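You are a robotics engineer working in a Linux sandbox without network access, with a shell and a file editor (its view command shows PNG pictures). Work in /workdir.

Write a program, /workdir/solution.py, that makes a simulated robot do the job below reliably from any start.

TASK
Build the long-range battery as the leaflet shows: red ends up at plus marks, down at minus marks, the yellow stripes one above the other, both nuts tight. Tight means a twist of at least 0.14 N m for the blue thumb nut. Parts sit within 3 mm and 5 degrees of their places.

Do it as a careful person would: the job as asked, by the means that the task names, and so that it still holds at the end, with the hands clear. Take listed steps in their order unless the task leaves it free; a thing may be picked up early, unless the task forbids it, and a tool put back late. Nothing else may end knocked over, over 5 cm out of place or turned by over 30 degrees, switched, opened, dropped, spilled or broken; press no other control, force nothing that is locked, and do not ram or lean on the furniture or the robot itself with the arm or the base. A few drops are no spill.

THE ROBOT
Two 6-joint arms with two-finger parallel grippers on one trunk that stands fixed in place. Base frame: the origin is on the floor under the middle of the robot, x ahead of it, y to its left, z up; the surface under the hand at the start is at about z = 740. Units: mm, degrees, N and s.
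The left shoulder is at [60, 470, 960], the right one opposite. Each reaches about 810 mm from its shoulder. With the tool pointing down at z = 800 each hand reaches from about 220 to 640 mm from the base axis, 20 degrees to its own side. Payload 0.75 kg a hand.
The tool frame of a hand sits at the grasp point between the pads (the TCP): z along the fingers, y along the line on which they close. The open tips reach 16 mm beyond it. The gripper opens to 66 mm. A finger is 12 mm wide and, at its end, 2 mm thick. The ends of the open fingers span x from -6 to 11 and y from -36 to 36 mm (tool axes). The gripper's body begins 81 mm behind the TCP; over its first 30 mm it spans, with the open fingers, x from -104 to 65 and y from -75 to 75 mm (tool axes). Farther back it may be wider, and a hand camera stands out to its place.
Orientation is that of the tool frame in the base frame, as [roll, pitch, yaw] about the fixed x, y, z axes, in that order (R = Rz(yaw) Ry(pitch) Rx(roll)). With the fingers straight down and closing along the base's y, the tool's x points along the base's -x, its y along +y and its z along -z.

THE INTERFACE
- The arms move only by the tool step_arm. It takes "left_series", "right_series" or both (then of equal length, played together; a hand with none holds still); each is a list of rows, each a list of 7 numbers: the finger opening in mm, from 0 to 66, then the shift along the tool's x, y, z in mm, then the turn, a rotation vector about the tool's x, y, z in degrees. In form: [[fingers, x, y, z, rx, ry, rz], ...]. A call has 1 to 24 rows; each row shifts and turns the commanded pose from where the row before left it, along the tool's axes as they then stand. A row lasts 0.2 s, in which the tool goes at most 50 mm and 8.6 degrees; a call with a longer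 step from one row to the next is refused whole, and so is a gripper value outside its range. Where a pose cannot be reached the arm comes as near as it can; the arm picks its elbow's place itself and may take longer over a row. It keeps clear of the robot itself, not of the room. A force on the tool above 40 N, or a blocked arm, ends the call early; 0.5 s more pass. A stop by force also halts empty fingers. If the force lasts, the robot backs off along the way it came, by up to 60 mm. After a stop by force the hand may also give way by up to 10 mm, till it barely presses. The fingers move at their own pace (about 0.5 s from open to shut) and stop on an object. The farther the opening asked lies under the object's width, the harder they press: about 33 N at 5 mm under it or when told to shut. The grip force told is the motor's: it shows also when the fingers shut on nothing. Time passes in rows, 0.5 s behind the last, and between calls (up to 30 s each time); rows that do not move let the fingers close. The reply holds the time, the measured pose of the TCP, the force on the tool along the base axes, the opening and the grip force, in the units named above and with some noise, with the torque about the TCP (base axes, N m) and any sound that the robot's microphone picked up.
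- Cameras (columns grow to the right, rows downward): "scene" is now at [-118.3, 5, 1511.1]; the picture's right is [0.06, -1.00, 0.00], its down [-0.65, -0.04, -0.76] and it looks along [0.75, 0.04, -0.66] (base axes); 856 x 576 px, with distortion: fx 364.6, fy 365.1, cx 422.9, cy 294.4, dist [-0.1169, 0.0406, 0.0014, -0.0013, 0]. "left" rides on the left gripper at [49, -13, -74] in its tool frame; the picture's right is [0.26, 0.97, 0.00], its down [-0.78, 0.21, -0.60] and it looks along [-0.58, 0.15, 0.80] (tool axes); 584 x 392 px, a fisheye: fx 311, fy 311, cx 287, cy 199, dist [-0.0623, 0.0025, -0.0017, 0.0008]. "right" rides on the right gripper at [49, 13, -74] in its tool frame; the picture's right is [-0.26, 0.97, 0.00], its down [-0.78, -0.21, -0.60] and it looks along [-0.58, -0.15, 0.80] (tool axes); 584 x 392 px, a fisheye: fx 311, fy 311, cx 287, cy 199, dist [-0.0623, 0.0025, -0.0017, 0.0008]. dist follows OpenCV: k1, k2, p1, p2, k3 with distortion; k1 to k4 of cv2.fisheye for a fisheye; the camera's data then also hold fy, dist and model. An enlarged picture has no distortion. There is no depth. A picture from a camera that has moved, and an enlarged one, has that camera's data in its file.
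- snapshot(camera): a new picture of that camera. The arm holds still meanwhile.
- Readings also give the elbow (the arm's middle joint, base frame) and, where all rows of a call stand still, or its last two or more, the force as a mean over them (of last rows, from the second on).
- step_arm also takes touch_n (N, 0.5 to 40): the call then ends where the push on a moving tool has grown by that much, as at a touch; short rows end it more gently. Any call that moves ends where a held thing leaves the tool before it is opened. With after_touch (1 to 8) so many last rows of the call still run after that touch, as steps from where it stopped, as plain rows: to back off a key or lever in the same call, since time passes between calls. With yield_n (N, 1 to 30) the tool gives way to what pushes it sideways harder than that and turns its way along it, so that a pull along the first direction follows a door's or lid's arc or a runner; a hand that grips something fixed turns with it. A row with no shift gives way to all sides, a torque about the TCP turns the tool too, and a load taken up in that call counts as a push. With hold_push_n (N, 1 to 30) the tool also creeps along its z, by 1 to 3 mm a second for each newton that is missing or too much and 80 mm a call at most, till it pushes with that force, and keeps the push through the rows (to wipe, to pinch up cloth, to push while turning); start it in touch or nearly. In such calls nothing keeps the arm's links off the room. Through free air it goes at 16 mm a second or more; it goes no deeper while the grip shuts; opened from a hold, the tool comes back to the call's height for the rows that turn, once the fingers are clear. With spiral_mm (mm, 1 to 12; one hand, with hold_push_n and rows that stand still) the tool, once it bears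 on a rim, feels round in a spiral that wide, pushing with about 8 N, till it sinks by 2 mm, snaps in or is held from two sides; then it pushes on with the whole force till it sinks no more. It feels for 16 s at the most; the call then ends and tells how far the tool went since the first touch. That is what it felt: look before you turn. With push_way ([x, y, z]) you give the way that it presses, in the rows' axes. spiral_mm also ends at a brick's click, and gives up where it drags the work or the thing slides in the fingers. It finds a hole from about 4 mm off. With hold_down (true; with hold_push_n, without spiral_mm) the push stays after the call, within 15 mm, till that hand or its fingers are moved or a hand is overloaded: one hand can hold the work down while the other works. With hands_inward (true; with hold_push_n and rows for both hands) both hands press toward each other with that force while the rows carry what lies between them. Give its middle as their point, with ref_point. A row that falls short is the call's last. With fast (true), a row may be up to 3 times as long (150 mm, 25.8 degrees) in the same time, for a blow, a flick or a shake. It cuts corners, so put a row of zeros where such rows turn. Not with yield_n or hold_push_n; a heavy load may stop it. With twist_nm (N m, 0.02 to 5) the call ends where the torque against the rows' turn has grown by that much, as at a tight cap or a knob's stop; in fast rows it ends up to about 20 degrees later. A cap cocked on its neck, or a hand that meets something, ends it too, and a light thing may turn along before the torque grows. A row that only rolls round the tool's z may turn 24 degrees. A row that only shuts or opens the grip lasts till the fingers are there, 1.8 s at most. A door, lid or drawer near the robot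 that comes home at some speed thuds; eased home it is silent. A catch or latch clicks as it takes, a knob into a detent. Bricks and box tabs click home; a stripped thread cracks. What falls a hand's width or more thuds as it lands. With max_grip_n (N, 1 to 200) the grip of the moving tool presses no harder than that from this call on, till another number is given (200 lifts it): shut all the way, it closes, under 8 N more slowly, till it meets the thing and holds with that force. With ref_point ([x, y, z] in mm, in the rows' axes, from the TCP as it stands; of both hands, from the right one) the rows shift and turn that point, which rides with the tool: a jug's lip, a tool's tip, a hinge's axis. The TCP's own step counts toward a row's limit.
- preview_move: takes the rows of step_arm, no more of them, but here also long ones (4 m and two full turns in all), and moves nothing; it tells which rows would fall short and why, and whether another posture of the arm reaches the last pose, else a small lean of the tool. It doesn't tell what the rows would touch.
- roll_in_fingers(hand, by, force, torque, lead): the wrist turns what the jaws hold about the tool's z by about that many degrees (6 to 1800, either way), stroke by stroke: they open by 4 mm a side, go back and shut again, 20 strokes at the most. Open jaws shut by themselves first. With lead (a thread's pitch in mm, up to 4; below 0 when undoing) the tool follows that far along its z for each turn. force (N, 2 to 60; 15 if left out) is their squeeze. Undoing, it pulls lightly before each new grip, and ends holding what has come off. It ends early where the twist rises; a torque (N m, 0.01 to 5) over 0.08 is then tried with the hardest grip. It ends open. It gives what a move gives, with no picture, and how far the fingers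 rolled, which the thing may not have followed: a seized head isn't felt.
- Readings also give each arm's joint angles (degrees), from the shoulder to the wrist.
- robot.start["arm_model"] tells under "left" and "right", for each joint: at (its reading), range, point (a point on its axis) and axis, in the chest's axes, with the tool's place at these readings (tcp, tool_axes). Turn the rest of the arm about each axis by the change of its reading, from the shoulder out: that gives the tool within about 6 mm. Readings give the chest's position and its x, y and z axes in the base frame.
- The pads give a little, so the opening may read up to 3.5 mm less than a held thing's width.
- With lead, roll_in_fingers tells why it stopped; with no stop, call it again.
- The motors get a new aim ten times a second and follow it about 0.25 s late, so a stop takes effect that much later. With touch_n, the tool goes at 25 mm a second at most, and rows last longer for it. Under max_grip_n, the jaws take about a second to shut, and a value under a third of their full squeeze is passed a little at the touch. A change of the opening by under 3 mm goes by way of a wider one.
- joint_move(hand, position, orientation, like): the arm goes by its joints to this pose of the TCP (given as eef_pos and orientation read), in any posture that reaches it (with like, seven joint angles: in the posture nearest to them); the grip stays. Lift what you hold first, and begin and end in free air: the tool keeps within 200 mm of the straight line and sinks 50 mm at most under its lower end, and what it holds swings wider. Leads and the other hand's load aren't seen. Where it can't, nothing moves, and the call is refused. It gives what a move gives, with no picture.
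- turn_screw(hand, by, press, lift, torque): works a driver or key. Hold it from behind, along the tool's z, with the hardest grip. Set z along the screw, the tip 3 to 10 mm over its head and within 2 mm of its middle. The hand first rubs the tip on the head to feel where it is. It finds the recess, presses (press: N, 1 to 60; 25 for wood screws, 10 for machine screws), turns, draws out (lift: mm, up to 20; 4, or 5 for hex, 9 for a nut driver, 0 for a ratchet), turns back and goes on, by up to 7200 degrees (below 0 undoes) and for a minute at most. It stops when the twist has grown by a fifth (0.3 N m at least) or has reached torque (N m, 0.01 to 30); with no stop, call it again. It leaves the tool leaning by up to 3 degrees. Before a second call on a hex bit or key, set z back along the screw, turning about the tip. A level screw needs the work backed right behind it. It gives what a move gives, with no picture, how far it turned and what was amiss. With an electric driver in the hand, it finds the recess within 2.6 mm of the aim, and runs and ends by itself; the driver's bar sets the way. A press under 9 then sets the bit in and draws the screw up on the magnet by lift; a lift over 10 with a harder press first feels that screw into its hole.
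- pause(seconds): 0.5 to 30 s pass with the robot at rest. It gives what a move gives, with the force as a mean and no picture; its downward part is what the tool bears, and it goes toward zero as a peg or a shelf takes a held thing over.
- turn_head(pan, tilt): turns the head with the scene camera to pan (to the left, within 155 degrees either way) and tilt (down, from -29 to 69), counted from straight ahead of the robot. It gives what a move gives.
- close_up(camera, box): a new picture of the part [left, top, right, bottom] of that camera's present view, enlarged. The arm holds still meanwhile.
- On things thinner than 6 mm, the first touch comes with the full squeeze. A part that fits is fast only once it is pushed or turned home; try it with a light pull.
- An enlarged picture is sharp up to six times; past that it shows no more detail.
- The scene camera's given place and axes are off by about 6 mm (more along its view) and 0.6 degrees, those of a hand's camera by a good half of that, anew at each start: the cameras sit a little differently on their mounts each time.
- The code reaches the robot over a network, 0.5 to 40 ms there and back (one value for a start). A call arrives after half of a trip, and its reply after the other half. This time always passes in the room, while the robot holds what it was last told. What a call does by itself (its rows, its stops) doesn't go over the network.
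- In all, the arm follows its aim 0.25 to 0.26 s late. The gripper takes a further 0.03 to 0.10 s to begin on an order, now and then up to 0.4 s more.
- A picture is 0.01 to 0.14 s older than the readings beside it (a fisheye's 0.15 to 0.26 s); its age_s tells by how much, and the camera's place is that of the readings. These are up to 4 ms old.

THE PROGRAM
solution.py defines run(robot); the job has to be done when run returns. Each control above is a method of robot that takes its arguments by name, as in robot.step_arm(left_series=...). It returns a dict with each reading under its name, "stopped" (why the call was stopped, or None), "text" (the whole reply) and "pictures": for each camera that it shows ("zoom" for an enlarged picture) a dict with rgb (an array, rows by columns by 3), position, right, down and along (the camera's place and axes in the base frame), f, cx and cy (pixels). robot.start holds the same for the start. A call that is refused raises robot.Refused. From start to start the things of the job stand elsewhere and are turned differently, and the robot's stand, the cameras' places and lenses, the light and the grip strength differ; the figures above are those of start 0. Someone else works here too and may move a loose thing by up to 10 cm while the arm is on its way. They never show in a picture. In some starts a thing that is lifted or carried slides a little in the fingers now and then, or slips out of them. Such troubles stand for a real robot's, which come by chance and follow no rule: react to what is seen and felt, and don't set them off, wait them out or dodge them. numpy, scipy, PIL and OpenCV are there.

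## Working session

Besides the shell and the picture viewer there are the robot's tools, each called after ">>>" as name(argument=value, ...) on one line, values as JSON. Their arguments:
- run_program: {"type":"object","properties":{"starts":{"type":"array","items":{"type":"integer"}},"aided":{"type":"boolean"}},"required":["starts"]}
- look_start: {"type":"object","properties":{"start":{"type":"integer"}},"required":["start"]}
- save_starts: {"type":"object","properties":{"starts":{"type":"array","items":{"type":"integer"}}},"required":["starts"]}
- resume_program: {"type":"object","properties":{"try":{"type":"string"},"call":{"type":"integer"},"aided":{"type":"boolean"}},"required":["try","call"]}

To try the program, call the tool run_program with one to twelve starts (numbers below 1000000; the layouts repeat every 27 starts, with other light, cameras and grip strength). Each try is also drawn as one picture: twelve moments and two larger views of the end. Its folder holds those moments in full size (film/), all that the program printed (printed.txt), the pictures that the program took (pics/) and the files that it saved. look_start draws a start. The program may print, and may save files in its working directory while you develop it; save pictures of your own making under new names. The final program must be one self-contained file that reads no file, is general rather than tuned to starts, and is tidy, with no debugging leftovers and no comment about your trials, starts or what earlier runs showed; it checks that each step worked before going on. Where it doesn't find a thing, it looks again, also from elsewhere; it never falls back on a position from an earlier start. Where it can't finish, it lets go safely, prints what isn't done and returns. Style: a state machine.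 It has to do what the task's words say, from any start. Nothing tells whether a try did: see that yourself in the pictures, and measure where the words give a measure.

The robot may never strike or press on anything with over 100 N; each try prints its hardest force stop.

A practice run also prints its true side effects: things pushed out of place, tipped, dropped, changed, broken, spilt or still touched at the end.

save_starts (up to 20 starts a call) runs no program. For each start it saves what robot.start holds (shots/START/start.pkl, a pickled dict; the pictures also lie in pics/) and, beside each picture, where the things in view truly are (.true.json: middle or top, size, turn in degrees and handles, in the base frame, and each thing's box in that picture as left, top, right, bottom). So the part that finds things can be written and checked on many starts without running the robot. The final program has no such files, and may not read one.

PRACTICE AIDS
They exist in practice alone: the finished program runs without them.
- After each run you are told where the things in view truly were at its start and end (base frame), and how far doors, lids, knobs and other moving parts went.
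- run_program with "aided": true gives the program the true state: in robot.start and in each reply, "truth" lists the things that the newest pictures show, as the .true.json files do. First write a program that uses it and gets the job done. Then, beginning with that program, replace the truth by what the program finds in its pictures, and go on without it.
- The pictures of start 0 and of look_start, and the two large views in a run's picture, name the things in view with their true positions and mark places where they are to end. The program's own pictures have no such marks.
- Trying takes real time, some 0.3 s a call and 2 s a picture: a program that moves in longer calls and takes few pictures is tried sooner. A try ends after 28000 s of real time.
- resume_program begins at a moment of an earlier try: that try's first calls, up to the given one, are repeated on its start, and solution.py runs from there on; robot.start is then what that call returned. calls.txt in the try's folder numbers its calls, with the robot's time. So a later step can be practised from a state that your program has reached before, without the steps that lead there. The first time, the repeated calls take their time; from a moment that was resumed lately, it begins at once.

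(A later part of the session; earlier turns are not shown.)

```bash
cd /workdir && ls && ls runs/024_start6 | head -30 && wc -l src/*.py && wc runs/024_start6/dev.txt && ls runs/024_start6/film
```

```text
__pycache__
ana.py
ana2.py
build.py
cam.py
dev.py
devtail.py
fit0.py
kin.py
lay.py
layouts.pkl
lib.py
mont.py
old
p1.py
pics
runs
shots
solution.py
src
start0
t1.py
t10.py
t11.py
t12.py
t13.py
t14.py
t15.py
t16.py
t17.py
t2.py
t3.py
t4.py
t5.py
t6.py
t7.py
t8.py
t9.py
x.py
calls.txt
dev.txt
film
film.png
log.pkl
o016_calibrate.jpg
o018_calibrate.jpg
o021_calibrate.jpg
o026_sight_holder.jpg
o028_sight_holder.jpg
o047_calibrate.jpg
o049_calibrate.jpg
o052_calibrate.jpg
o057_sight.jpg
o059_sight.jpg
o065_sight_load.jpg
o066_sight_holder.jpg
o068_sight_holder.jpg
o071_sight_holder.jpg
o094_sight.jpg
o096_sight.jpg
o102_sight_load.jpg
o103_sight_holder.jpg
o105_sight_holder.jpg
o108_sight_holder.jpg
o118_sight_holder.jpg
o137_sight.jpg
o139_sight.jpg
o145_sight_load.jpg
o146_sight_holder.jpg
   93 src/a_geom.py
  247 src/b_vision.py
  138 src/c_shapes.py
  178 src/d_scene.py
  276 src/e_arm.py
  192 src/f_plan.py
  429 src/g_job.py
 1553 total
  315  4306 23018 runs/024_start6/dev.txt
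00_0s.png
01_39s.png
02_90s.png
03_129s.png
04_180s.png
05_249s.png
06_309s.png
07_431s.png
08_599s.png
09_741s.png
10_874s.png
11_1007s.png
```

```bash
cd /workdir && cat src/g_job.py
```

```text
# ---------------------------------------------------------------- the job

HALVES = [box((200, 780), (10, 630), (TABLE,)), box((200, 780), (-480, 130), (TABLE,))]
NUT_GRIP, NUT_GRIP_HEIGHT = (0.6, 0, 16.5), 86.0
STROKE_END = 160.0
FIRST_NUT_TURN, LONGEST_TURN = 2050.0, 3400.0       # one nut alone, run further, would tip the lid
SNUG_TWIST, TIGHT_TWIST = 0.12, 0.2
PATIENCE = 20


def building_order(plus):
    """The leaflet's steps: each sort of part with its places in the holder."""
    return [(RED_UP, [level(*socket, SOCKET_FLOOR) for socket in SOCKETS if socket in plus]),
            (RED_DOWN, [level(*socket, SOCKET_FLOOR) for socket in SOCKETS if socket not in plus]),
            (LID, [level(0, 0, CELL_TOP)]), (NUT, [level(*stud, LID_TOP) for stud in STUDS])]


class Job:
    """The state machine: each state is a method that returns the next one."""

    def __init__(self, robot):
        self.link = Link(robot)
        self.arms = [Arm(self.link, side) for side in ("left", "right")]
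        self.arm = self.arms[0]             # the one at work
        self.order = building_order([socket for socket in SOCKETS if mark(socket).tone == RED])
        self.lens = self.ground = None
        self.holder = self.approved = None  # its pose; the pose at which it was judged well placed
        self.frame = None                   # its pose as the working hand sees it
        self.loose, self.built = [], []     # things on the table; things in the holder's frame
        self.move = self.held = None        # the present carry; the load's pose in the tool frame
        self.screwing, self.turned = [], {}     # states still to come, with their nuts; degrees so far
        self.trim = np.zeros(6)
        self.troubles = self.setbacks = 0   # in all; since the last success

    def run(self):
        state = self.prepare
        while state:
            try:
                state = state()
            except Trouble as trouble:
                print(f"{state.__name__}: {trouble}")
                self.troubles, self.setbacks = self.troubles + 1, self.setbacks + 1
                if state == self.give_up:
                    return
                state = self.recover if self.troubles < PATIENCE else self.give_up

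    # ------------------------------------------------------------ what is known

    def steps(self):
        """The steps that remain, with the places that are still empty."""
        steps = [(kind, [place for place in places if not any(thing.pose is place for thing in self.built)])
                 for kind, places in self.order]
        return [(kind, places) for kind, places in steps if places]

    def things(self):
        return self.loose + [Thing(HOLDER, self.holder)] + [thing.within(self.holder) for thing in self.built]

    def assembly(self):
        """The shape of the holder with what is built into it."""
        shape = list(HOLDER.shape)
        for index, thing in enumerate(self.built):
            rise = 0.0
            if thing.kind is NUT:
                rise = max(FIRST_NUT_TURN - self.turned[thing], 0) * THREAD_PITCH / 360
            shape += moved(thing.shape(0.8 if thing.kind is NUT else 0.4, f"part {index}"), level(0, 0, rise - 0.3))
        return shape

    def planner(self, *arms):
        return Planner(arms or self.arms, self.ground, 3.0 * self.setbacks)

    # ------------------------------------------------------------ going and looking

    def go_over(self, tool, least):
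        """Takes the hand, high enough for all on the way, to at least so far above that pose."""
        arm, start = self.arm, self.arm.tool
        body = np.vstack([part.points for part in fingers(arm.opening) + HAND_BODY])
        width = 90.0
        if self.held is not None:
            load = apply(self.held, self.move.kind.cloud)
            body, width = np.vstack([body, load]), max(width, norm(load[:, :2], axis=1).max() + 40)
        route = [start, tool]
        if max(start[0, 3], tool[0, 3]) > 560 and gap(start, tool) > 150:
            near, far = sorted(route, key=lambda end: end[0, 3])
            rotation = arm.true(0.65 * arm.solve(far) + 0.35 * arm.solve(near))[:3, :3]
            route.insert(1, pose((0.65 * far[0, 3] + 0.35 * near[0, 3], far[1, 3], tool[2, 3]), rotation))
        track = np.vstack([np.linspace(a[:2, 3], b[:2, 3], 20) for a, b in zip(route, route[1:])])
        cloud = np.vstack([(0, 0, TABLE)] + [thing.cloud() for thing in self.things()])
        beside = norm(cloud[:, None, :2] - track, axis=2).min(1) < width
        hang = max(-(body @ end[2, :3]).min() for end in route)
        z = max(cloud[beside, 2].max(initial=TABLE) + 22 + hang, tool[2, 3] + least)
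        route = [raised(end, max(z - end[2, 3], 0)) for end in route]
        arm.move(*route)
        arm.jump(arm.within_reach(route[-1]))

    def park(self, arm):
        side = np.sign(arm.shoulder[1])
        parking = pose((300, 500 * side, 990), downward(7 * side))
        if gap(arm.tool, parking) > 40:
            self.arm, working = arm, self.arm
            if self.holder is None:
                arm.jump(parking)
            else:
                self.go_over(raised(parking, -70), 70)
            self.arm = working

    def scene_view(self, points):
        pixels = self.lens.pixels(apply(inv(self.lens.frame), points))
        half = (np.ptp(pixels, axis=0) / self.lens.size).max() * self.lens.size / 2
        centre = np.clip((pixels.min(0) + pixels.max(0)) / 2, half, self.lens.size - half)
        return self.link.close_up("scene", np.r_[centre - half, centre + half])

    def sight(self, kind, shape, guess, search):
        """Where the hand's camera sees a part that is about to be taken."""
        margin = box((-search, search), (-search, search), (0,))
        view = self.arm.picture((apply(guess, kind.cloud[::7])[:, None] + margin).reshape(-1, 3))
        spread = (1, 1, 0.1, 8, 8, 2) if kind.round else (1, 1, 3, 8, 8, 3)
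        screens = [part for thing in self.things() if gap(thing.pose, guess) < 120 for part in thing.shape()]
        match = self.arm.locate(view, shape, [guess], spread, search, screens)
        if match.quality() < 0.42:
            raise Trouble(f"the {kind.name} is not where it was")
        return match.found

    def sight_load(self):
        """Looks at how the part sits in the fingers."""
        arm, kind = self.arm, self.move.kind
        view = arm.picture(apply(arm.tool @ self.held, kind.cloud))
        pivot = pose((3, 0, 9))
        guesses = [arm.tool @ pivot @ pose(rotation=turn((0, angle, 0))) @ inv(pivot) @ self.held for angle in (0, -7, 7)]
        match = arm.locate(view, kind.shape, guesses, (3, 3, 0.1 if kind.round else 2, 2.5, 2.5, 2.5), 6)
        if match.quality() > 0.35:
            self.held = inv(arm.tool) @ match.found

    def sight_holder(self, search, least=0.4):
        """Corrects `frame`, from afar with a search or from near by."""
        arm, top = self.arm, LID_TOP if len(self.built) > len(SOCKETS) else HOLDER_TOP
        view = arm.picture(apply(self.frame, box((-63 - search, 63 + search), (-40 - search, 40 + search), (top,))))
        screens = [] if self.held is None else moved(self.move.kind.shape, arm.tool @ self.held)
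        spread = (1, 1, 2, 6, 6, 3) if search > 10 else (0.4, 0.4, 1, 3, 3, 1.5)
        match = arm.locate(view, self.assembly(), [self.frame], spread, search, screens)
        if match.quality() < least:
            raise Trouble("the holder is not where it was")
        if match.quality() > 0.35:
            self.frame = match.found
        return match

    # ------------------------------------------------------------ states: getting ready

    def prepare(self):
        for arm in self.arms:
            self.park(arm)
            for opening in (46, 36, 54):
                arm.grip(opening)
                self.link.call("pause", seconds=0.5)
                if arm.find_camera():
                    break
        self.link.call("turn_head", pan=6, tilt=52)
        self.lens = Lens(self.link.call("snapshot", camera="scene")["pictures"]["scene"])
        return self.survey

    def survey(self):
        for arm in self.arms:
            self.park(arm)
        survey = Survey([self.scene_view(half) for half in HALVES])
        holder = survey.holder(self.assembly(), self.holder)
        if holder is None:
            raise Trouble("the holder is not to be seen")
        self.holder, self.loose = holder, survey.loose_things(holder)
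        self.ground = Ground(survey, [thing for thing in self.things() if thing.kind is not NUT])
        self.loose = [thing for thing in self.loose if self.ground.bears(thing)]
        return self.choose

    def choose(self):
        steps = self.steps()
        if self.held is not None:
            load = Thing(self.move.kind, self.arm.tool @ self.held)
            self.move = self.planner(self.arm).onward(self.things(), load, self.held, steps[0][1], self.holder)
            return self.carry
        if self.screwing:
            return self.reach_nut
        if not steps:
            return self.inspect
        self.move = None
        if steps[0][0] is not NUT and (self.approved is None or gap(self.approved, self.holder) > 25):
            self.move = self.planner().work_spot(self.loose, self.holder, self.built, steps)
        if self.move is None:
            self.approved, (kind, places) = self.holder, steps[0]
            parts = [thing for thing in self.loose if thing.kind is kind]
            if not parts:
                raise Trouble(f"no {kind.name} is to be seen")
            self.move = self.planner().next_move(self.things(), parts, places, self.holder)
        if self.move.cost >= BARRED and self.move.kind is not HOLDER:
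            raise Trouble(f"there is no way to build the {self.move.kind.name} in")
        self.arm = self.move.arm
        if self.arm.calibrated_at is None or gap(self.arm.calibrated_at, self.holder) > 110:
            return self.calibrate
        return self.fetch

    def calibrate(self):
        """Learns the arm's errors from three looks at the holder."""
        arm, sightings, redness = self.arm, [], 0
        middle = apply(self.holder, (0, 0, LID_TOP if len(self.built) > len(SOCKETS) else HOLDER_TOP))
        for distance, yaw, lean in ((150, 0, 0), (115, 40, -30), (115, -45, -25)):
            tool = self.planner().viewpoint(arm, self.things(), middle, distance, yaw, lean)
            if sightings:
                arm.move(raised(arm.tool, 25), raised(tool, 25), tool)
            else:
                self.go_over(tool, 0)
                arm.move(tool)
            view = arm.picture(middle + box((-95, 95), (-95, 95), (0,)))
            first = not sightings
            match = arm.locate(view, self.assembly(), [self.holder @ level(0, 0, 0, a) for a in (0, -4, 4)[:1 + 2 * first]],
                               (4, 4, 4, 10, 10, 10) if first else (2.5, 2.5, 2.5, 6, 6, 6), 55 if first else 15)
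            if match.quality() < 0.5:
                raise Trouble("the holder is not where it was")
            sightings.append((arm.joints, arm.mount @ match.pose))
            arm.calibrate(sightings, self.holder)
            marks = view.pixels(apply(match.pose, [mark_place(socket) for socket in SOCKETS]))
            redness = redness + view.colours(marks[None])[0] @ TONES[RED]
        if not self.built:
            self.order = building_order([SOCKETS[index] for index in np.argsort(redness)[3:]])
        arm.calibrated_at = self.holder
        self.park(arm)
        return self.choose

    # ------------------------------------------------------------ states: carrying

    def fetch(self):
        arm, move, kind = self.arm, self.move, self.move.kind
        arm.opening = kind.openings[0]
        self.go_over(move.source @ move.grasp, 100)
        self.loose = [thing for thing in self.loose if thing.kind is not kind or gap(thing.pose, move.source) > 5]
        if kind is HOLDER:
            self.frame = move.source
            source = self.sight_holder(30).found
        else:
            source = self.sight(kind, kind.shape, move.source, 30)
        arm.move(raised(source @ move.grasp, 35), step=15)
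        source = self.sight_holder(10).found if kind is HOLDER else self.sight(kind, kind.shape, source, 12)
        arm.move(source @ move.grasp, step=6)
        if norm((arm.tool - source @ move.grasp)[:3, 3]) > 5:
            raise Trouble(f"the fingers did not get round the {kind.name}")
        if not kind.widths[0] < arm.grip(0) < kind.widths[1]:
            raise Trouble(f"the fingers did not close on the {kind.name}")
        self.held = inv(arm.tool) @ source
        arm.lift(28, step=7, free=False)
        return self.carry

    def carry(self):
        move = self.move
        tool = move.target @ inv(self.held)
        if move.kind is LID and move.place is not None:
            tool = pose(-50 * tool[:3, 0] * (1, 1, 0)) @ tool
        self.go_over(tool, 30)
        if move.kind is not HOLDER:
            self.sight_load()
        return self.set_down if move.place is None else self.insert

    def set_down(self):
        arm, tool = self.arm, self.move.target @ inv(self.held)
        arm.move(raised(tool, 15), step=15)
        arm.move(raised(tool, -3), step=4, free=False)
        if (arm.tool @ self.held)[2, 3] > TABLE + 8:
            raise Trouble(f"something lies under the {self.move.kind.name}")
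        self.let_go()
        if self.move.kind is HOLDER:
            self.holder = self.move.target
        else:
            self.loose.append(Thing(self.move.kind, self.move.target))
        return self.survey

    def let_go(self):
        self.arm.lift(0.5, free=False)
        self.held = None
        self.arm.grip(self.move.kind.openings[1])
        self.arm.lift(40, step=10)

    def insert(self):
        arm, kind, place = self.arm, self.move.kind, self.move.place
        local = inv(self.holder) @ self.move.target

        def tool(z):
            return self.frame @ raised(local, z - local[2, 3]) @ inv(self.held)

        def height():
            return (inv(self.frame) @ arm.tool @ self.held)[2, 3]

        self.frame = self.holder
        self.sight_holder(25)
        if kind.rim < CELL_TOP:
            arm.move(tool(CELL_TOP + 10), step=15)
            self.sight_holder(8)
        arm.move(tool(kind.rim + 18), step=8)
        for _ in range(4):
            arm.follow([arm.solve(tool(kind.rim)) - (0, lead, 0, 0, 0, 0) for lead in (1.0, 0.7)])
            for _ in range(3):
                self.sight_holder(0, 0.0 if kind is LID else 0.4)
                if arm.aim(self.held[:3, 3], apply(self.frame, (*place[:2, 3], kind.rim))) < 1:
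                    break
            if arm.dip(self.held[:3, 3], apply(self.frame, (*place[:2, 3], kind.rim - 6))[2]) < 4:
                break
            arm.lift(10, free=False)
            self.sight_load()
        else:
            raise Trouble(f"the {kind.name} does not go in")
        if kind is not NUT:
            arm.move(tool(kind.seat - 4), step=4, free=False)
        if abs(height() - kind.seat) > 3:
            raise Trouble(f"the {kind.name} rests {height() - kind.seat:.0f} mm off its seat")
        self.built.append(Thing(kind, place))
        self.setbacks = 0
        print(f"{kind.name} built in")
        if kind is NUT:
            return self.start_nut
        self.let_go()
        return self.survey

    # ------------------------------------------------------------ states: the nuts

    def start_nut(self):
        nuts = [thing for thing in self.built if thing.kind is NUT]
        self.held, self.trim = None, np.zeros(6)
        self.turned[nuts[-1]] = STROKE_END - self.arm.joints[5]
        self.screwing = [(self.run_down, nuts[-1])] + [(self.tighten, nut) for nut in nuts if len(nuts) > 1]
        self.arm.spin(STROKE_END, 14)
        return self.run_down

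    def over_nut(self):
        """The tool's pose at the start of a stroke."""
        point = apply(self.frame, (*self.screwing[0][1].pose[:2, 3], NUT_GRIP_HEIGHT))
        rotation = swing(UP, self.frame[:3, 2]) @ downward(self.arm.heading(pose(point)) + STROKE_END)
        return pose(point - rotation @ NUT_GRIP, rotation)

    def reach_nut(self):
        state, nut = self.screwing[0]
        arm = max(self.arms, key=lambda arm: -gap(pose(arm.shoulder), self.holder @ nut.pose))
        if arm is not self.arm:
            self.park(self.arm)
            self.arm = arm
        if arm.calibrated_at is None:
            return self.calibrate
        self.frame, self.trim, arm.opening = self.holder, np.zeros(6), 34
        if arm.solve(self.over_nut())[2] < JOINT_LOW[2]:
            raise Trouble("the nut is out of reach")
        self.go_over(self.over_nut(), 35)
        self.sight_holder(25)
        arm.move(self.over_nut(), step=7)
        return state

    def regrip(self):
        """Lets go of the nut, turns back, centres the fingers by the camera and takes it again."""
        arm = self.arm
        for attempt in range(5):
            joints = np.r_[arm.solve(self.over_nut())[:5], arm.command[5]]
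            arm.play([arm.balance(joints) * (1, 1, 1, 1, 1, 0) + self.trim + (0, 0, 0, 0, 0, joints[5])])
            if attempt:
                arm.spin(40 - STROKE_END)
            else:
                arm.grip(34)
            arm.spin(-STROKE_END)
            self.sight_holder(4)
            miss = apply(self.over_nut(), NUT_GRIP) - apply(arm.tool, NUT_GRIP)
            if norm(miss[:2]) < 1.8 + 0.2 * attempt and abs(miss[2]) < 2.5:
                break
            self.trim[:3] += 0.5 * np.linalg.solve(arm.jacobian(arm.joints, NUT_GRIP)[:, :3], miss)
        else:
            raise Trouble("the fingers do not settle round the nut")
        if not NUT.widths[0] < arm.grip(0) < NUT.widths[1]:
            raise Trouble("the fingers did not close on the nut")

    def leave_nut(self):
        self.arm.grip(34)
        self.arm.lift(35, step=10)
        self.screwing.pop(0)
        self.setbacks = 0
        self.holder = level(*self.frame[:2, 3], TABLE, yaw_of(self.frame))
        return self.reach_nut if self.screwing else self.survey

    def run_down(self):
        nut, alone = self.screwing[0][1], len(self.screwing) == 1
        while (rest := (FIRST_NUT_TURN if alone else LONGEST_TURN) - self.turned[nut]) > 40:
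            self.regrip()
            free = self.arm.spin(min(rest - STROKE_END, STROKE_END), 14, twist_nm=SNUG_TWIST)
            self.turned[nut] += self.arm.joints[5] + STROKE_END
            if not free and self.turned[nut] > FIRST_NUT_TURN - 500:
                break
        print(f"nut run down by {self.turned[nut]:.0f} degrees")
        return self.leave_nut()

    def tighten(self):
        nut = self.screwing[0][1]
        for _ in range(8):
            self.regrip()
            free = self.arm.spin(115 - STROKE_END, 5, twist_nm=TIGHT_TWIST)
            self.turned[nut] += self.arm.joints[5] + STROKE_END
            if not free:
                print(f"nut tight after {self.turned[nut]:.0f} degrees")
                return self.leave_nut()
        raise Trouble("the nut does not get tight")

    # ------------------------------------------------------------ states: the end

    def inspect(self):
        self.frame = self.holder
        middle = apply(self.holder, (0, 0, LID_TOP))
        self.go_over(self.planner().viewpoint(self.arm, self.things(), middle, 100, 0, -30), 0)
        match = self.sight_holder(25)
        print([round(match.quality(f"part {index}"), 2) for index in range(len(self.built))])
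        self.park(self.arm)
        print("the battery is built")
        return None

    def recover(self):
        arm = self.arm
        if self.held is not None and not self.move.kind.widths[0] < arm.read("grip_width") < self.move.kind.widths[1]:
            self.held = None
        if self.held is None:
            arm.grip(min(max(arm.read("grip_width") + 12, 26), 66) if arm.opening < 5 else arm.opening)
        arm.lift(np.clip(920 - arm.tool[2, 3], 1, 60), step=10, free=False)
        return self.survey if self.lens else self.prepare

    def give_up(self):
        print("not done:", [kind.name for kind, places in self.steps() for _ in places], len(self.screwing))
        return None


def run(robot):
    Job(robot).run()
```

```bash
cd /workdir && cat src/e_arm.py src/a_geom.py
```

```text
# ---------------------------------------------------------------- one arm

JOINT_LOW = np.array([-170, -80, 22, -100, 14, -168])
JOINT_HIGH = np.array([170, 78, 150, 100, 122, 168])
FRICTION = np.array([0.32, 0.68, 0.42, 0.2, 0.12, 0.22])
SAG = np.array([0, 0.12, 0.12, 0.45, 0.5, 0])
ERROR_SPREAD = np.array([1, 1, 1, 3, 3, 3, 12, 12, 4, 0.4, 0.4])


class Trouble(Exception):
    """A step did not work out; the job goes on from a fresh look."""


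class Link:
    """Calls the robot and keeps its newest readings."""

    def __init__(self, robot):
        self.robot, self.readings = robot, dict(robot.start)

    def call(self, name, **arguments):
        try:
            reply = getattr(self.robot, name)(**arguments)
        except self.robot.Refused as refusal:
            raise Trouble(f"{name} was refused: {refusal}") from None
        self.readings.update(reply)
        return reply

    def close_up(self, camera, corners):
        return View(self.call("close_up", camera=camera, box=[int(v) for v in corners])["pictures"]["zoom"])


class Arm:
    """Kinematics and motion.  Joints: heading, shoulder, elbow, roll, pitch and spin.

    The readings come from the motors; `error` (joint offsets, shift and tilt of the shoulder)
    turns them into the true pose.  The soft joints stop short of their command by FRICTION
    and sag under the hand's weight.
    """

    def __init__(self, link, side):
        self.link, self.side = link, side
        start = link.robot.start
        model = start["arm_model"][side]
        points = np.vstack([model["point"], model["tcp"]])[[1, 3, 5, 7]]
        self.shoulder = points[0] + start["chest position"]
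        self.lengths = norm(np.diff(points, axis=0), axis=1)
        self.lens = Lens(start["pictures"][side])
        self.mount = inv(self.reading()) @ self.lens.frame
        self.error, self.calibrated_at = np.zeros(11), None
        self.bias = np.zeros(6)
        self.breakaway = {way: np.array([0.5, 0, 0.65]) for way in (-1, 1)}
        self.command = self.centre = self.joints
        self.opening = self.read("grip_width")

    def read(self, name):
        return self.link.readings[f"{self.side}_{name}"]

    def reading(self):
        rotation = Rotation.from_euler("xyz", self.read("orientation"), degrees=True)
        return pose(self.read("eef_pos"), rotation.as_matrix())

    def chain(self, joints):
        upper = turn((0, 0, joints[0])) @ turn((0, joints[1], 0))
        fore = upper @ turn((0, joints[2], 0))
        hand = fore @ turn((0, 0, joints[3])) @ turn((0, joints[4], 0)) @ turn((0, 0, joints[5]))
        return pose(self.shoulder + self.lengths @ np.array([upper[:, 2], fore[:, 2], hand[:, 2]]), hand)

    def angles(self, tools):
        """Inverse of chain, for one pose or many; beyond the reach the elbow comes out straight."""
        a, b, c = self.lengths
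        x, y, z = (tools[..., :3, 3] - c * tools[..., :3, 2] - self.shoulder).T
        elbow = np.arccos(np.clip((x * x + y * y + z * z - a * a - b * b) / (2 * a * b), -1, 1))
        shoulder = np.arctan2(np.hypot(x, y), z) - np.arctan2(b * np.sin(elbow), a + b * np.cos(elbow))
        heading = np.arctan2(y, x)
        hand = Rotation.from_euler("zy", -np.array([heading, shoulder + elbow]).T).as_matrix() @ tools[..., :3, :3]
        wrist = [np.arctan2(hand[..., 1, 2], hand[..., 0, 2]), np.arccos(np.clip(hand[..., 2, 2], -1, 1)),
                 np.arctan2(hand[..., 2, 1], -hand[..., 2, 0])]
        return np.degrees([heading, shoulder, elbow, *wrist]).T

    def base(self):
        return pose(self.shoulder + self.error[6:9], turn((*self.error[9:], 0))) @ pose(-self.shoulder)

    def true(self, joints):
        return self.base() @ self.chain(joints + self.error[:6])

    def solve(self, tools):
        return self.angles(inv(self.base()) @ tools) - self.error[:6]

    @property
    def joints(self):
        return self.angles(self.reading())

    @property
    def tool(self):
        return self.true(self.joints)

    def heading(self, place):
        return np.degrees(np.arctan2(*(place[:2, 3] - self.shoulder[:2])[::-1]))

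    def within_reach(self, tool):
        """That pose, drawn toward the shoulder as far as the elbow needs."""
        while self.solve(tool)[2] < JOINT_LOW[2]:
            tool = pose(-3 * turn((0, 0, self.heading(tool)))[:, 0]) @ tool
        return tool

    def jacobian(self, joints, point):
        """How far a point of the tool goes for a degree of each joint."""
        places = np.array([apply(self.true(joints + step), point) for step in np.eye(7, 6) * 0.01])
        return (places[:6] - places[6]).T / 0.01

    def balance(self, joints):
        """The command that pushes no joint away from these angles."""
        return joints + self.bias + SAG * self.jacobian(joints, (0, 0, -100))[2]

    def calibrate(self, sightings, place):
        """Sets `error` from joint angles and the poses, in the tool frame, of a thing at that place."""
        def misfit(error):
            self.error = error
            offs = [inv(place) @ self.true(joints) @ seen for joints, seen in sightings]
            return np.concatenate([error / ERROR_SPREAD]
                                  + [np.r_[turn_of(off[:3, :3]) / 0.15, off[:3, 3] / 0.4] for off in offs])

        self.error = least_squares(misfit, self.error).x

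    def jump(self, tool):
        """A move by the joints through free air, after which the command is known exactly."""
        command = self.balance(self.solve(tool))
        target = self.chain(command)
        reply = self.link.call(
            "joint_move", hand=self.side, position=target[:3, 3].tolist(), like=self.read("joint angles"),
            orientation=Rotation.from_matrix(target[:3, :3]).as_euler("xyz", degrees=True).tolist())
        self.command = self.centre = command
        self.heed(reply)

    def heed(self, reply):
        """Tells whether a move ran to its end.  Only a rising torque may end one without trouble."""
        if reply["stopped"]:
            self.command, self.centre = self.joints, self.balance(self.joints)
            if "torque grew" not in reply["stopped"]:
                raise Trouble(reply["stopped"])
        return not reply["stopped"]

    def send(self, steps, **options):
        rows = [[float(self.opening), *map(float, step)] for step in steps]
        return all(self.heed(self.link.call("step_arm", **{self.side + "_series": rows[first:first + 24]}, **options))
                   for first in range(0, len(rows), 24))

    def play(self, commands):
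        """Sends joint commands as rows, split where a step would be too long."""
        rows = []
        for command in commands:
            for count in itertools.count(int(np.abs(command - self.command).max() / 8) + 1):
                poses = [self.chain(joints) for joints in np.linspace(self.command, command, count + 1)]
                steps = [inv(a) @ b for a, b in zip(poses, poses[1:])]
                steps = np.array([np.r_[step[:3, 3], turn_of(step[:3, :3])] for step in steps])
                if (norm(steps.reshape(-1, 2, 3), axis=2) < (36, 8.3)).all():
                    break
            rows.extend(steps)
            self.command = command
        self.send(rows)

    def spin(self, angle, step=23.0, **options):
        """Turns the last joint to that angle; tells whether it got there."""
        change = angle - self.command[5]
        count = int(abs(change) / step) + 1
        self.command, self.centre = np.r_[self.command[:5], angle], np.r_[self.centre[:5], angle]
        return self.send([(0, 0, 0, 0, 0, change / count)] * count, **options)

    def follow(self, path, free=True):
        """Goes through joint waypoints, leading each joint by its friction."""
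        commands, way = [], np.zeros(6)
        start = anchor = self.joints
        for joints in path:
            moving = np.abs(joints - anchor) > 0.15
            way, anchor = np.where(moving, np.sign(joints - anchor), way), np.where(moving, joints, anchor)
            commands.append(self.balance(joints) + FRICTION * way)
        self.centre = self.balance(path[-1])
        self.play(commands + commands[-1:])
        if free and path[-1][2] > 45:
            lag = (np.abs(self.joints - start) > 1) * np.clip(path[-1] - self.joints, -0.6, 0.6)
            self.bias = np.clip(self.bias + 0.2 * lag, -0.6, 0.6)

    def move(self, *tools, step=32.0, free=True):
        """Takes the TCP along straight lines through these poses."""
        path = [self.joints]
        for tool in tools:
            first, last = path[-1], self.solve(self.within_reach(tool))
            start, end = self.true(first), self.true(last)
            count = int(max(norm(end[:3, 3] - start[:3, 3]) / step, np.abs(last - first).max() / 6.5)) + 1
            for share in np.arange(1, count + 1) / count:
                joints = first + share * (last - first)
                between = pose(start[:3, 3] + share * (end - start)[:3, 3], self.true(joints)[:3, :3])
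                exact = self.solve(between)
                path.append(exact if np.abs(exact - joints).max() < 45 and exact[2] > 15 else joints)
        self.follow(path[1:], free)

    def lift(self, height, **options):
        self.move(raised(self.tool, height), **options)

    def hold(self, change=(0, 0, 0)):
        """The command that keeps the wrist as it is and pushes the first three joints by so much."""
        return np.r_[self.balance(self.joints)[:3] + change, self.centre[3:]]

    def lower(self, change):
        """Turns the shoulder alone."""
        lead = FRICTION[1] * np.sign(change)
        self.play([self.hold((0, lead + share * change, 0)) for share in (0.3, 0.6, 0.85, 1, 1)])

    def aim(self, tip, goal, tolerance=0.55):
        """Trims the heading and the elbow by short pulses, till the shoulder alone would lower
        the tip onto the goal.  Returns the miss that it found at first."""
        def needs():
            speeds = self.jacobian(self.joints, tip)[:, :3]
            need = np.linalg.solve(speeds, goal - apply(self.tool, tip))
            return need, np.abs(need) * norm(speeds - np.outer(speeds[:, 1], speeds[2] / speeds[2, 1]), axis=0)

        need, miss = needs()
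        first = norm(miss)
        for _ in range(12):
            if not 0.2 < need[1] < 1.3:
                self.lower(need[1] - 0.65)
                need, miss = needs()
                continue
            if norm(miss) < tolerance:
                break
            way, wanted = np.where(miss > 0.6 * tolerance, np.sign(need), 0), np.minimum(np.abs(need), 0.7)
            kick = way * (np.where(way > 0, self.breakaway[1], self.breakaway[-1]) + 1.15 * wanted)
            self.play([self.hold(share * kick) for share in (0, 1, 0.3)])
            before, (need, miss) = need, needs()
            gone = (before - need) * way
            short = np.where(gone < 0.3 * wanted, np.maximum(wanted, 0.1), wanted - gone)
            for side, values in self.breakaway.items():
                values[:] = np.clip(values + (way == side) * np.clip(0.7 * short, -0.15, 0.15), 0.25, 1.3)
        return first

    def dip(self, tip, z):
        """Lowers the tip to a height by the shoulder alone; tells how far it stays above it."""
        self.lower((z - apply(self.tool, tip)[2]) / self.jacobian(self.joints, tip)[2, 1])
        return apply(self.tool, tip)[2] - z

    def grip(self, opening):
        self.opening = opening
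        self.send(np.zeros((3, 6)))
        return self.read("grip_width")

    def picture(self, points):
        """An enlarged picture from the hand's camera that shows these points."""
        pixels = self.lens.pixels(apply(inv(self.tool @ self.mount), points))
        centre = (pixels.min(0) + pixels.max(0)) / 2
        half = np.clip(np.ptp(pixels, axis=0).max() / 2 + 12, 90, 170) * np.array([1, 0.25])
        centre = np.clip(centre, half, self.lens.size - half)
        return self.link.close_up(self.side, np.r_[centre - half, centre + half])

    def locate(self, view, shape, guesses, spread, search=0.0, blockers=()):
        """The best fit of a shape in a picture just taken; `found` is its pose on the bench."""
        camera, matches = self.tool @ self.mount, []
        screens = moved(fingers(self.read("grip_width")), inv(self.mount)) + moved(blockers, inv(camera))
        for guess in guesses:
            guess = inv(camera) @ guess
            if search:
                guess = slid(view, shape, guess, min(170, search * view.focal[0] / guess[2, 3]), screens)[0]
            matches.append(Match(view, shape, guess, spread, 24 if spread[0] > 2 else 12, screens))
        match = max(matches, key=Match.merit)
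        match.found = camera @ match.pose
        return match

    def find_camera(self):
        """Sets the camera's mount by where it sees the fingers."""
        shape = fingers(self.read("grip_width"))
        view = self.picture(apply(self.tool, box((0, 8), (-36, 36), (10,))))
        match = Match(view, shape, slid(view, shape, inv(self.mount), 80)[0], (0.5, 0.5, 0.5, 4, 4, 4))
        if match.quality() > 0.35:
            self.mount = inv(match.pose)
        return match.quality() > 0.35
"""Builds the long-range battery: six cells, the contact lid and two thumb nuts.

Lengths are in mm and angles in degrees.  A pose is a 4 x 4 matrix.  The scene camera
maps the bench; every grasp and every fit is then guided by the hand's own camera.
"""
import copy
import itertools

import cv2
import numpy as np
from numpy.linalg import inv, norm
from scipy.ndimage import maximum_filter1d
from scipy.optimize import least_squares, linear_sum_assignment
from scipy.spatial import ConvexHull
from scipy.spatial.transform import Rotation


# ---------------------------------------------------------------- geometry

def turn(vector):
    """Rotation matrix of a rotation vector."""
    return cv2.Rodrigues(np.radians(np.asarray(vector, float)))[0]


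def turn_of(rotation):
    return np.degrees(Rotation.from_matrix(rotation).as_rotvec())


def pose(place=(0, 0, 0), rotation=np.eye(3)):
    matrix = np.eye(4)
    matrix[:3, :3] = rotation
    matrix[:3, 3] = place
    return matrix


def level(x, y, z, yaw=0.0):
    return pose((x, y, z), turn((0, 0, yaw)))


def apply(matrix, points):
    return np.asarray(points, float) @ matrix[:3, :3].T + matrix[:3, 3]


def raised(matrix, height):
    return pose((0, 0, height)) @ matrix


def yaw_of(matrix):
    return np.degrees(np.arctan2(matrix[1, 0], matrix[0, 0]))


def tilt_of(matrix):
    return np.degrees(np.arccos(np.clip(matrix[2, 2], -1, 1)))


def wrap(angle):
    return (angle + 180) % 360 - 180


def swing(start, end):
    """The smallest rotation that takes one unit vector to another."""
    axis = np.cross(start, end)
    return turn(axis / (norm(axis) + 1e-12) * np.degrees(np.arctan2(norm(axis), start @ end)))


def frame_from_axes(axes, place):
    u, _, vt = np.linalg.svd(np.array(axes, float).T)
    return pose(place, u @ vt)


def ring(radius, z, x=0.0, y=0.0, corners=32):
    angle = np.arange(corners) * 2 * np.pi / corners
    return np.c_[x + radius * np.cos(angle), y + radius * np.sin(angle), np.full(corners, z)]


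def rectangle(a, b, z, x=0.0, y=0.0, radius=0.0):
    """Counter-clockwise outline with half sides a and b."""
    points = []
    for quarter, (sx, sy) in enumerate(((1, 1), (-1, 1), (-1, -1), (1, -1))):
        for angle in (quarter + np.linspace(0, 1, 4 if radius else 1)) * np.pi / 2:
            points.append((x + sx * (a - radius) + radius * np.cos(angle),
                           y + sy * (b - radius) + radius * np.sin(angle), z))
    return np.array(points)


def plus_sign(a, b, z, x, y):
    arm = np.array([(a, b, 0), (b, b, 0), (b, a, 0)])
    return np.vstack([apply(level(x, y, z, 90 * k), arm) for k in range(4)])


def box(xs, ys, zs):
    return np.array(list(itertools.product(xs, ys, zs)), float)
```

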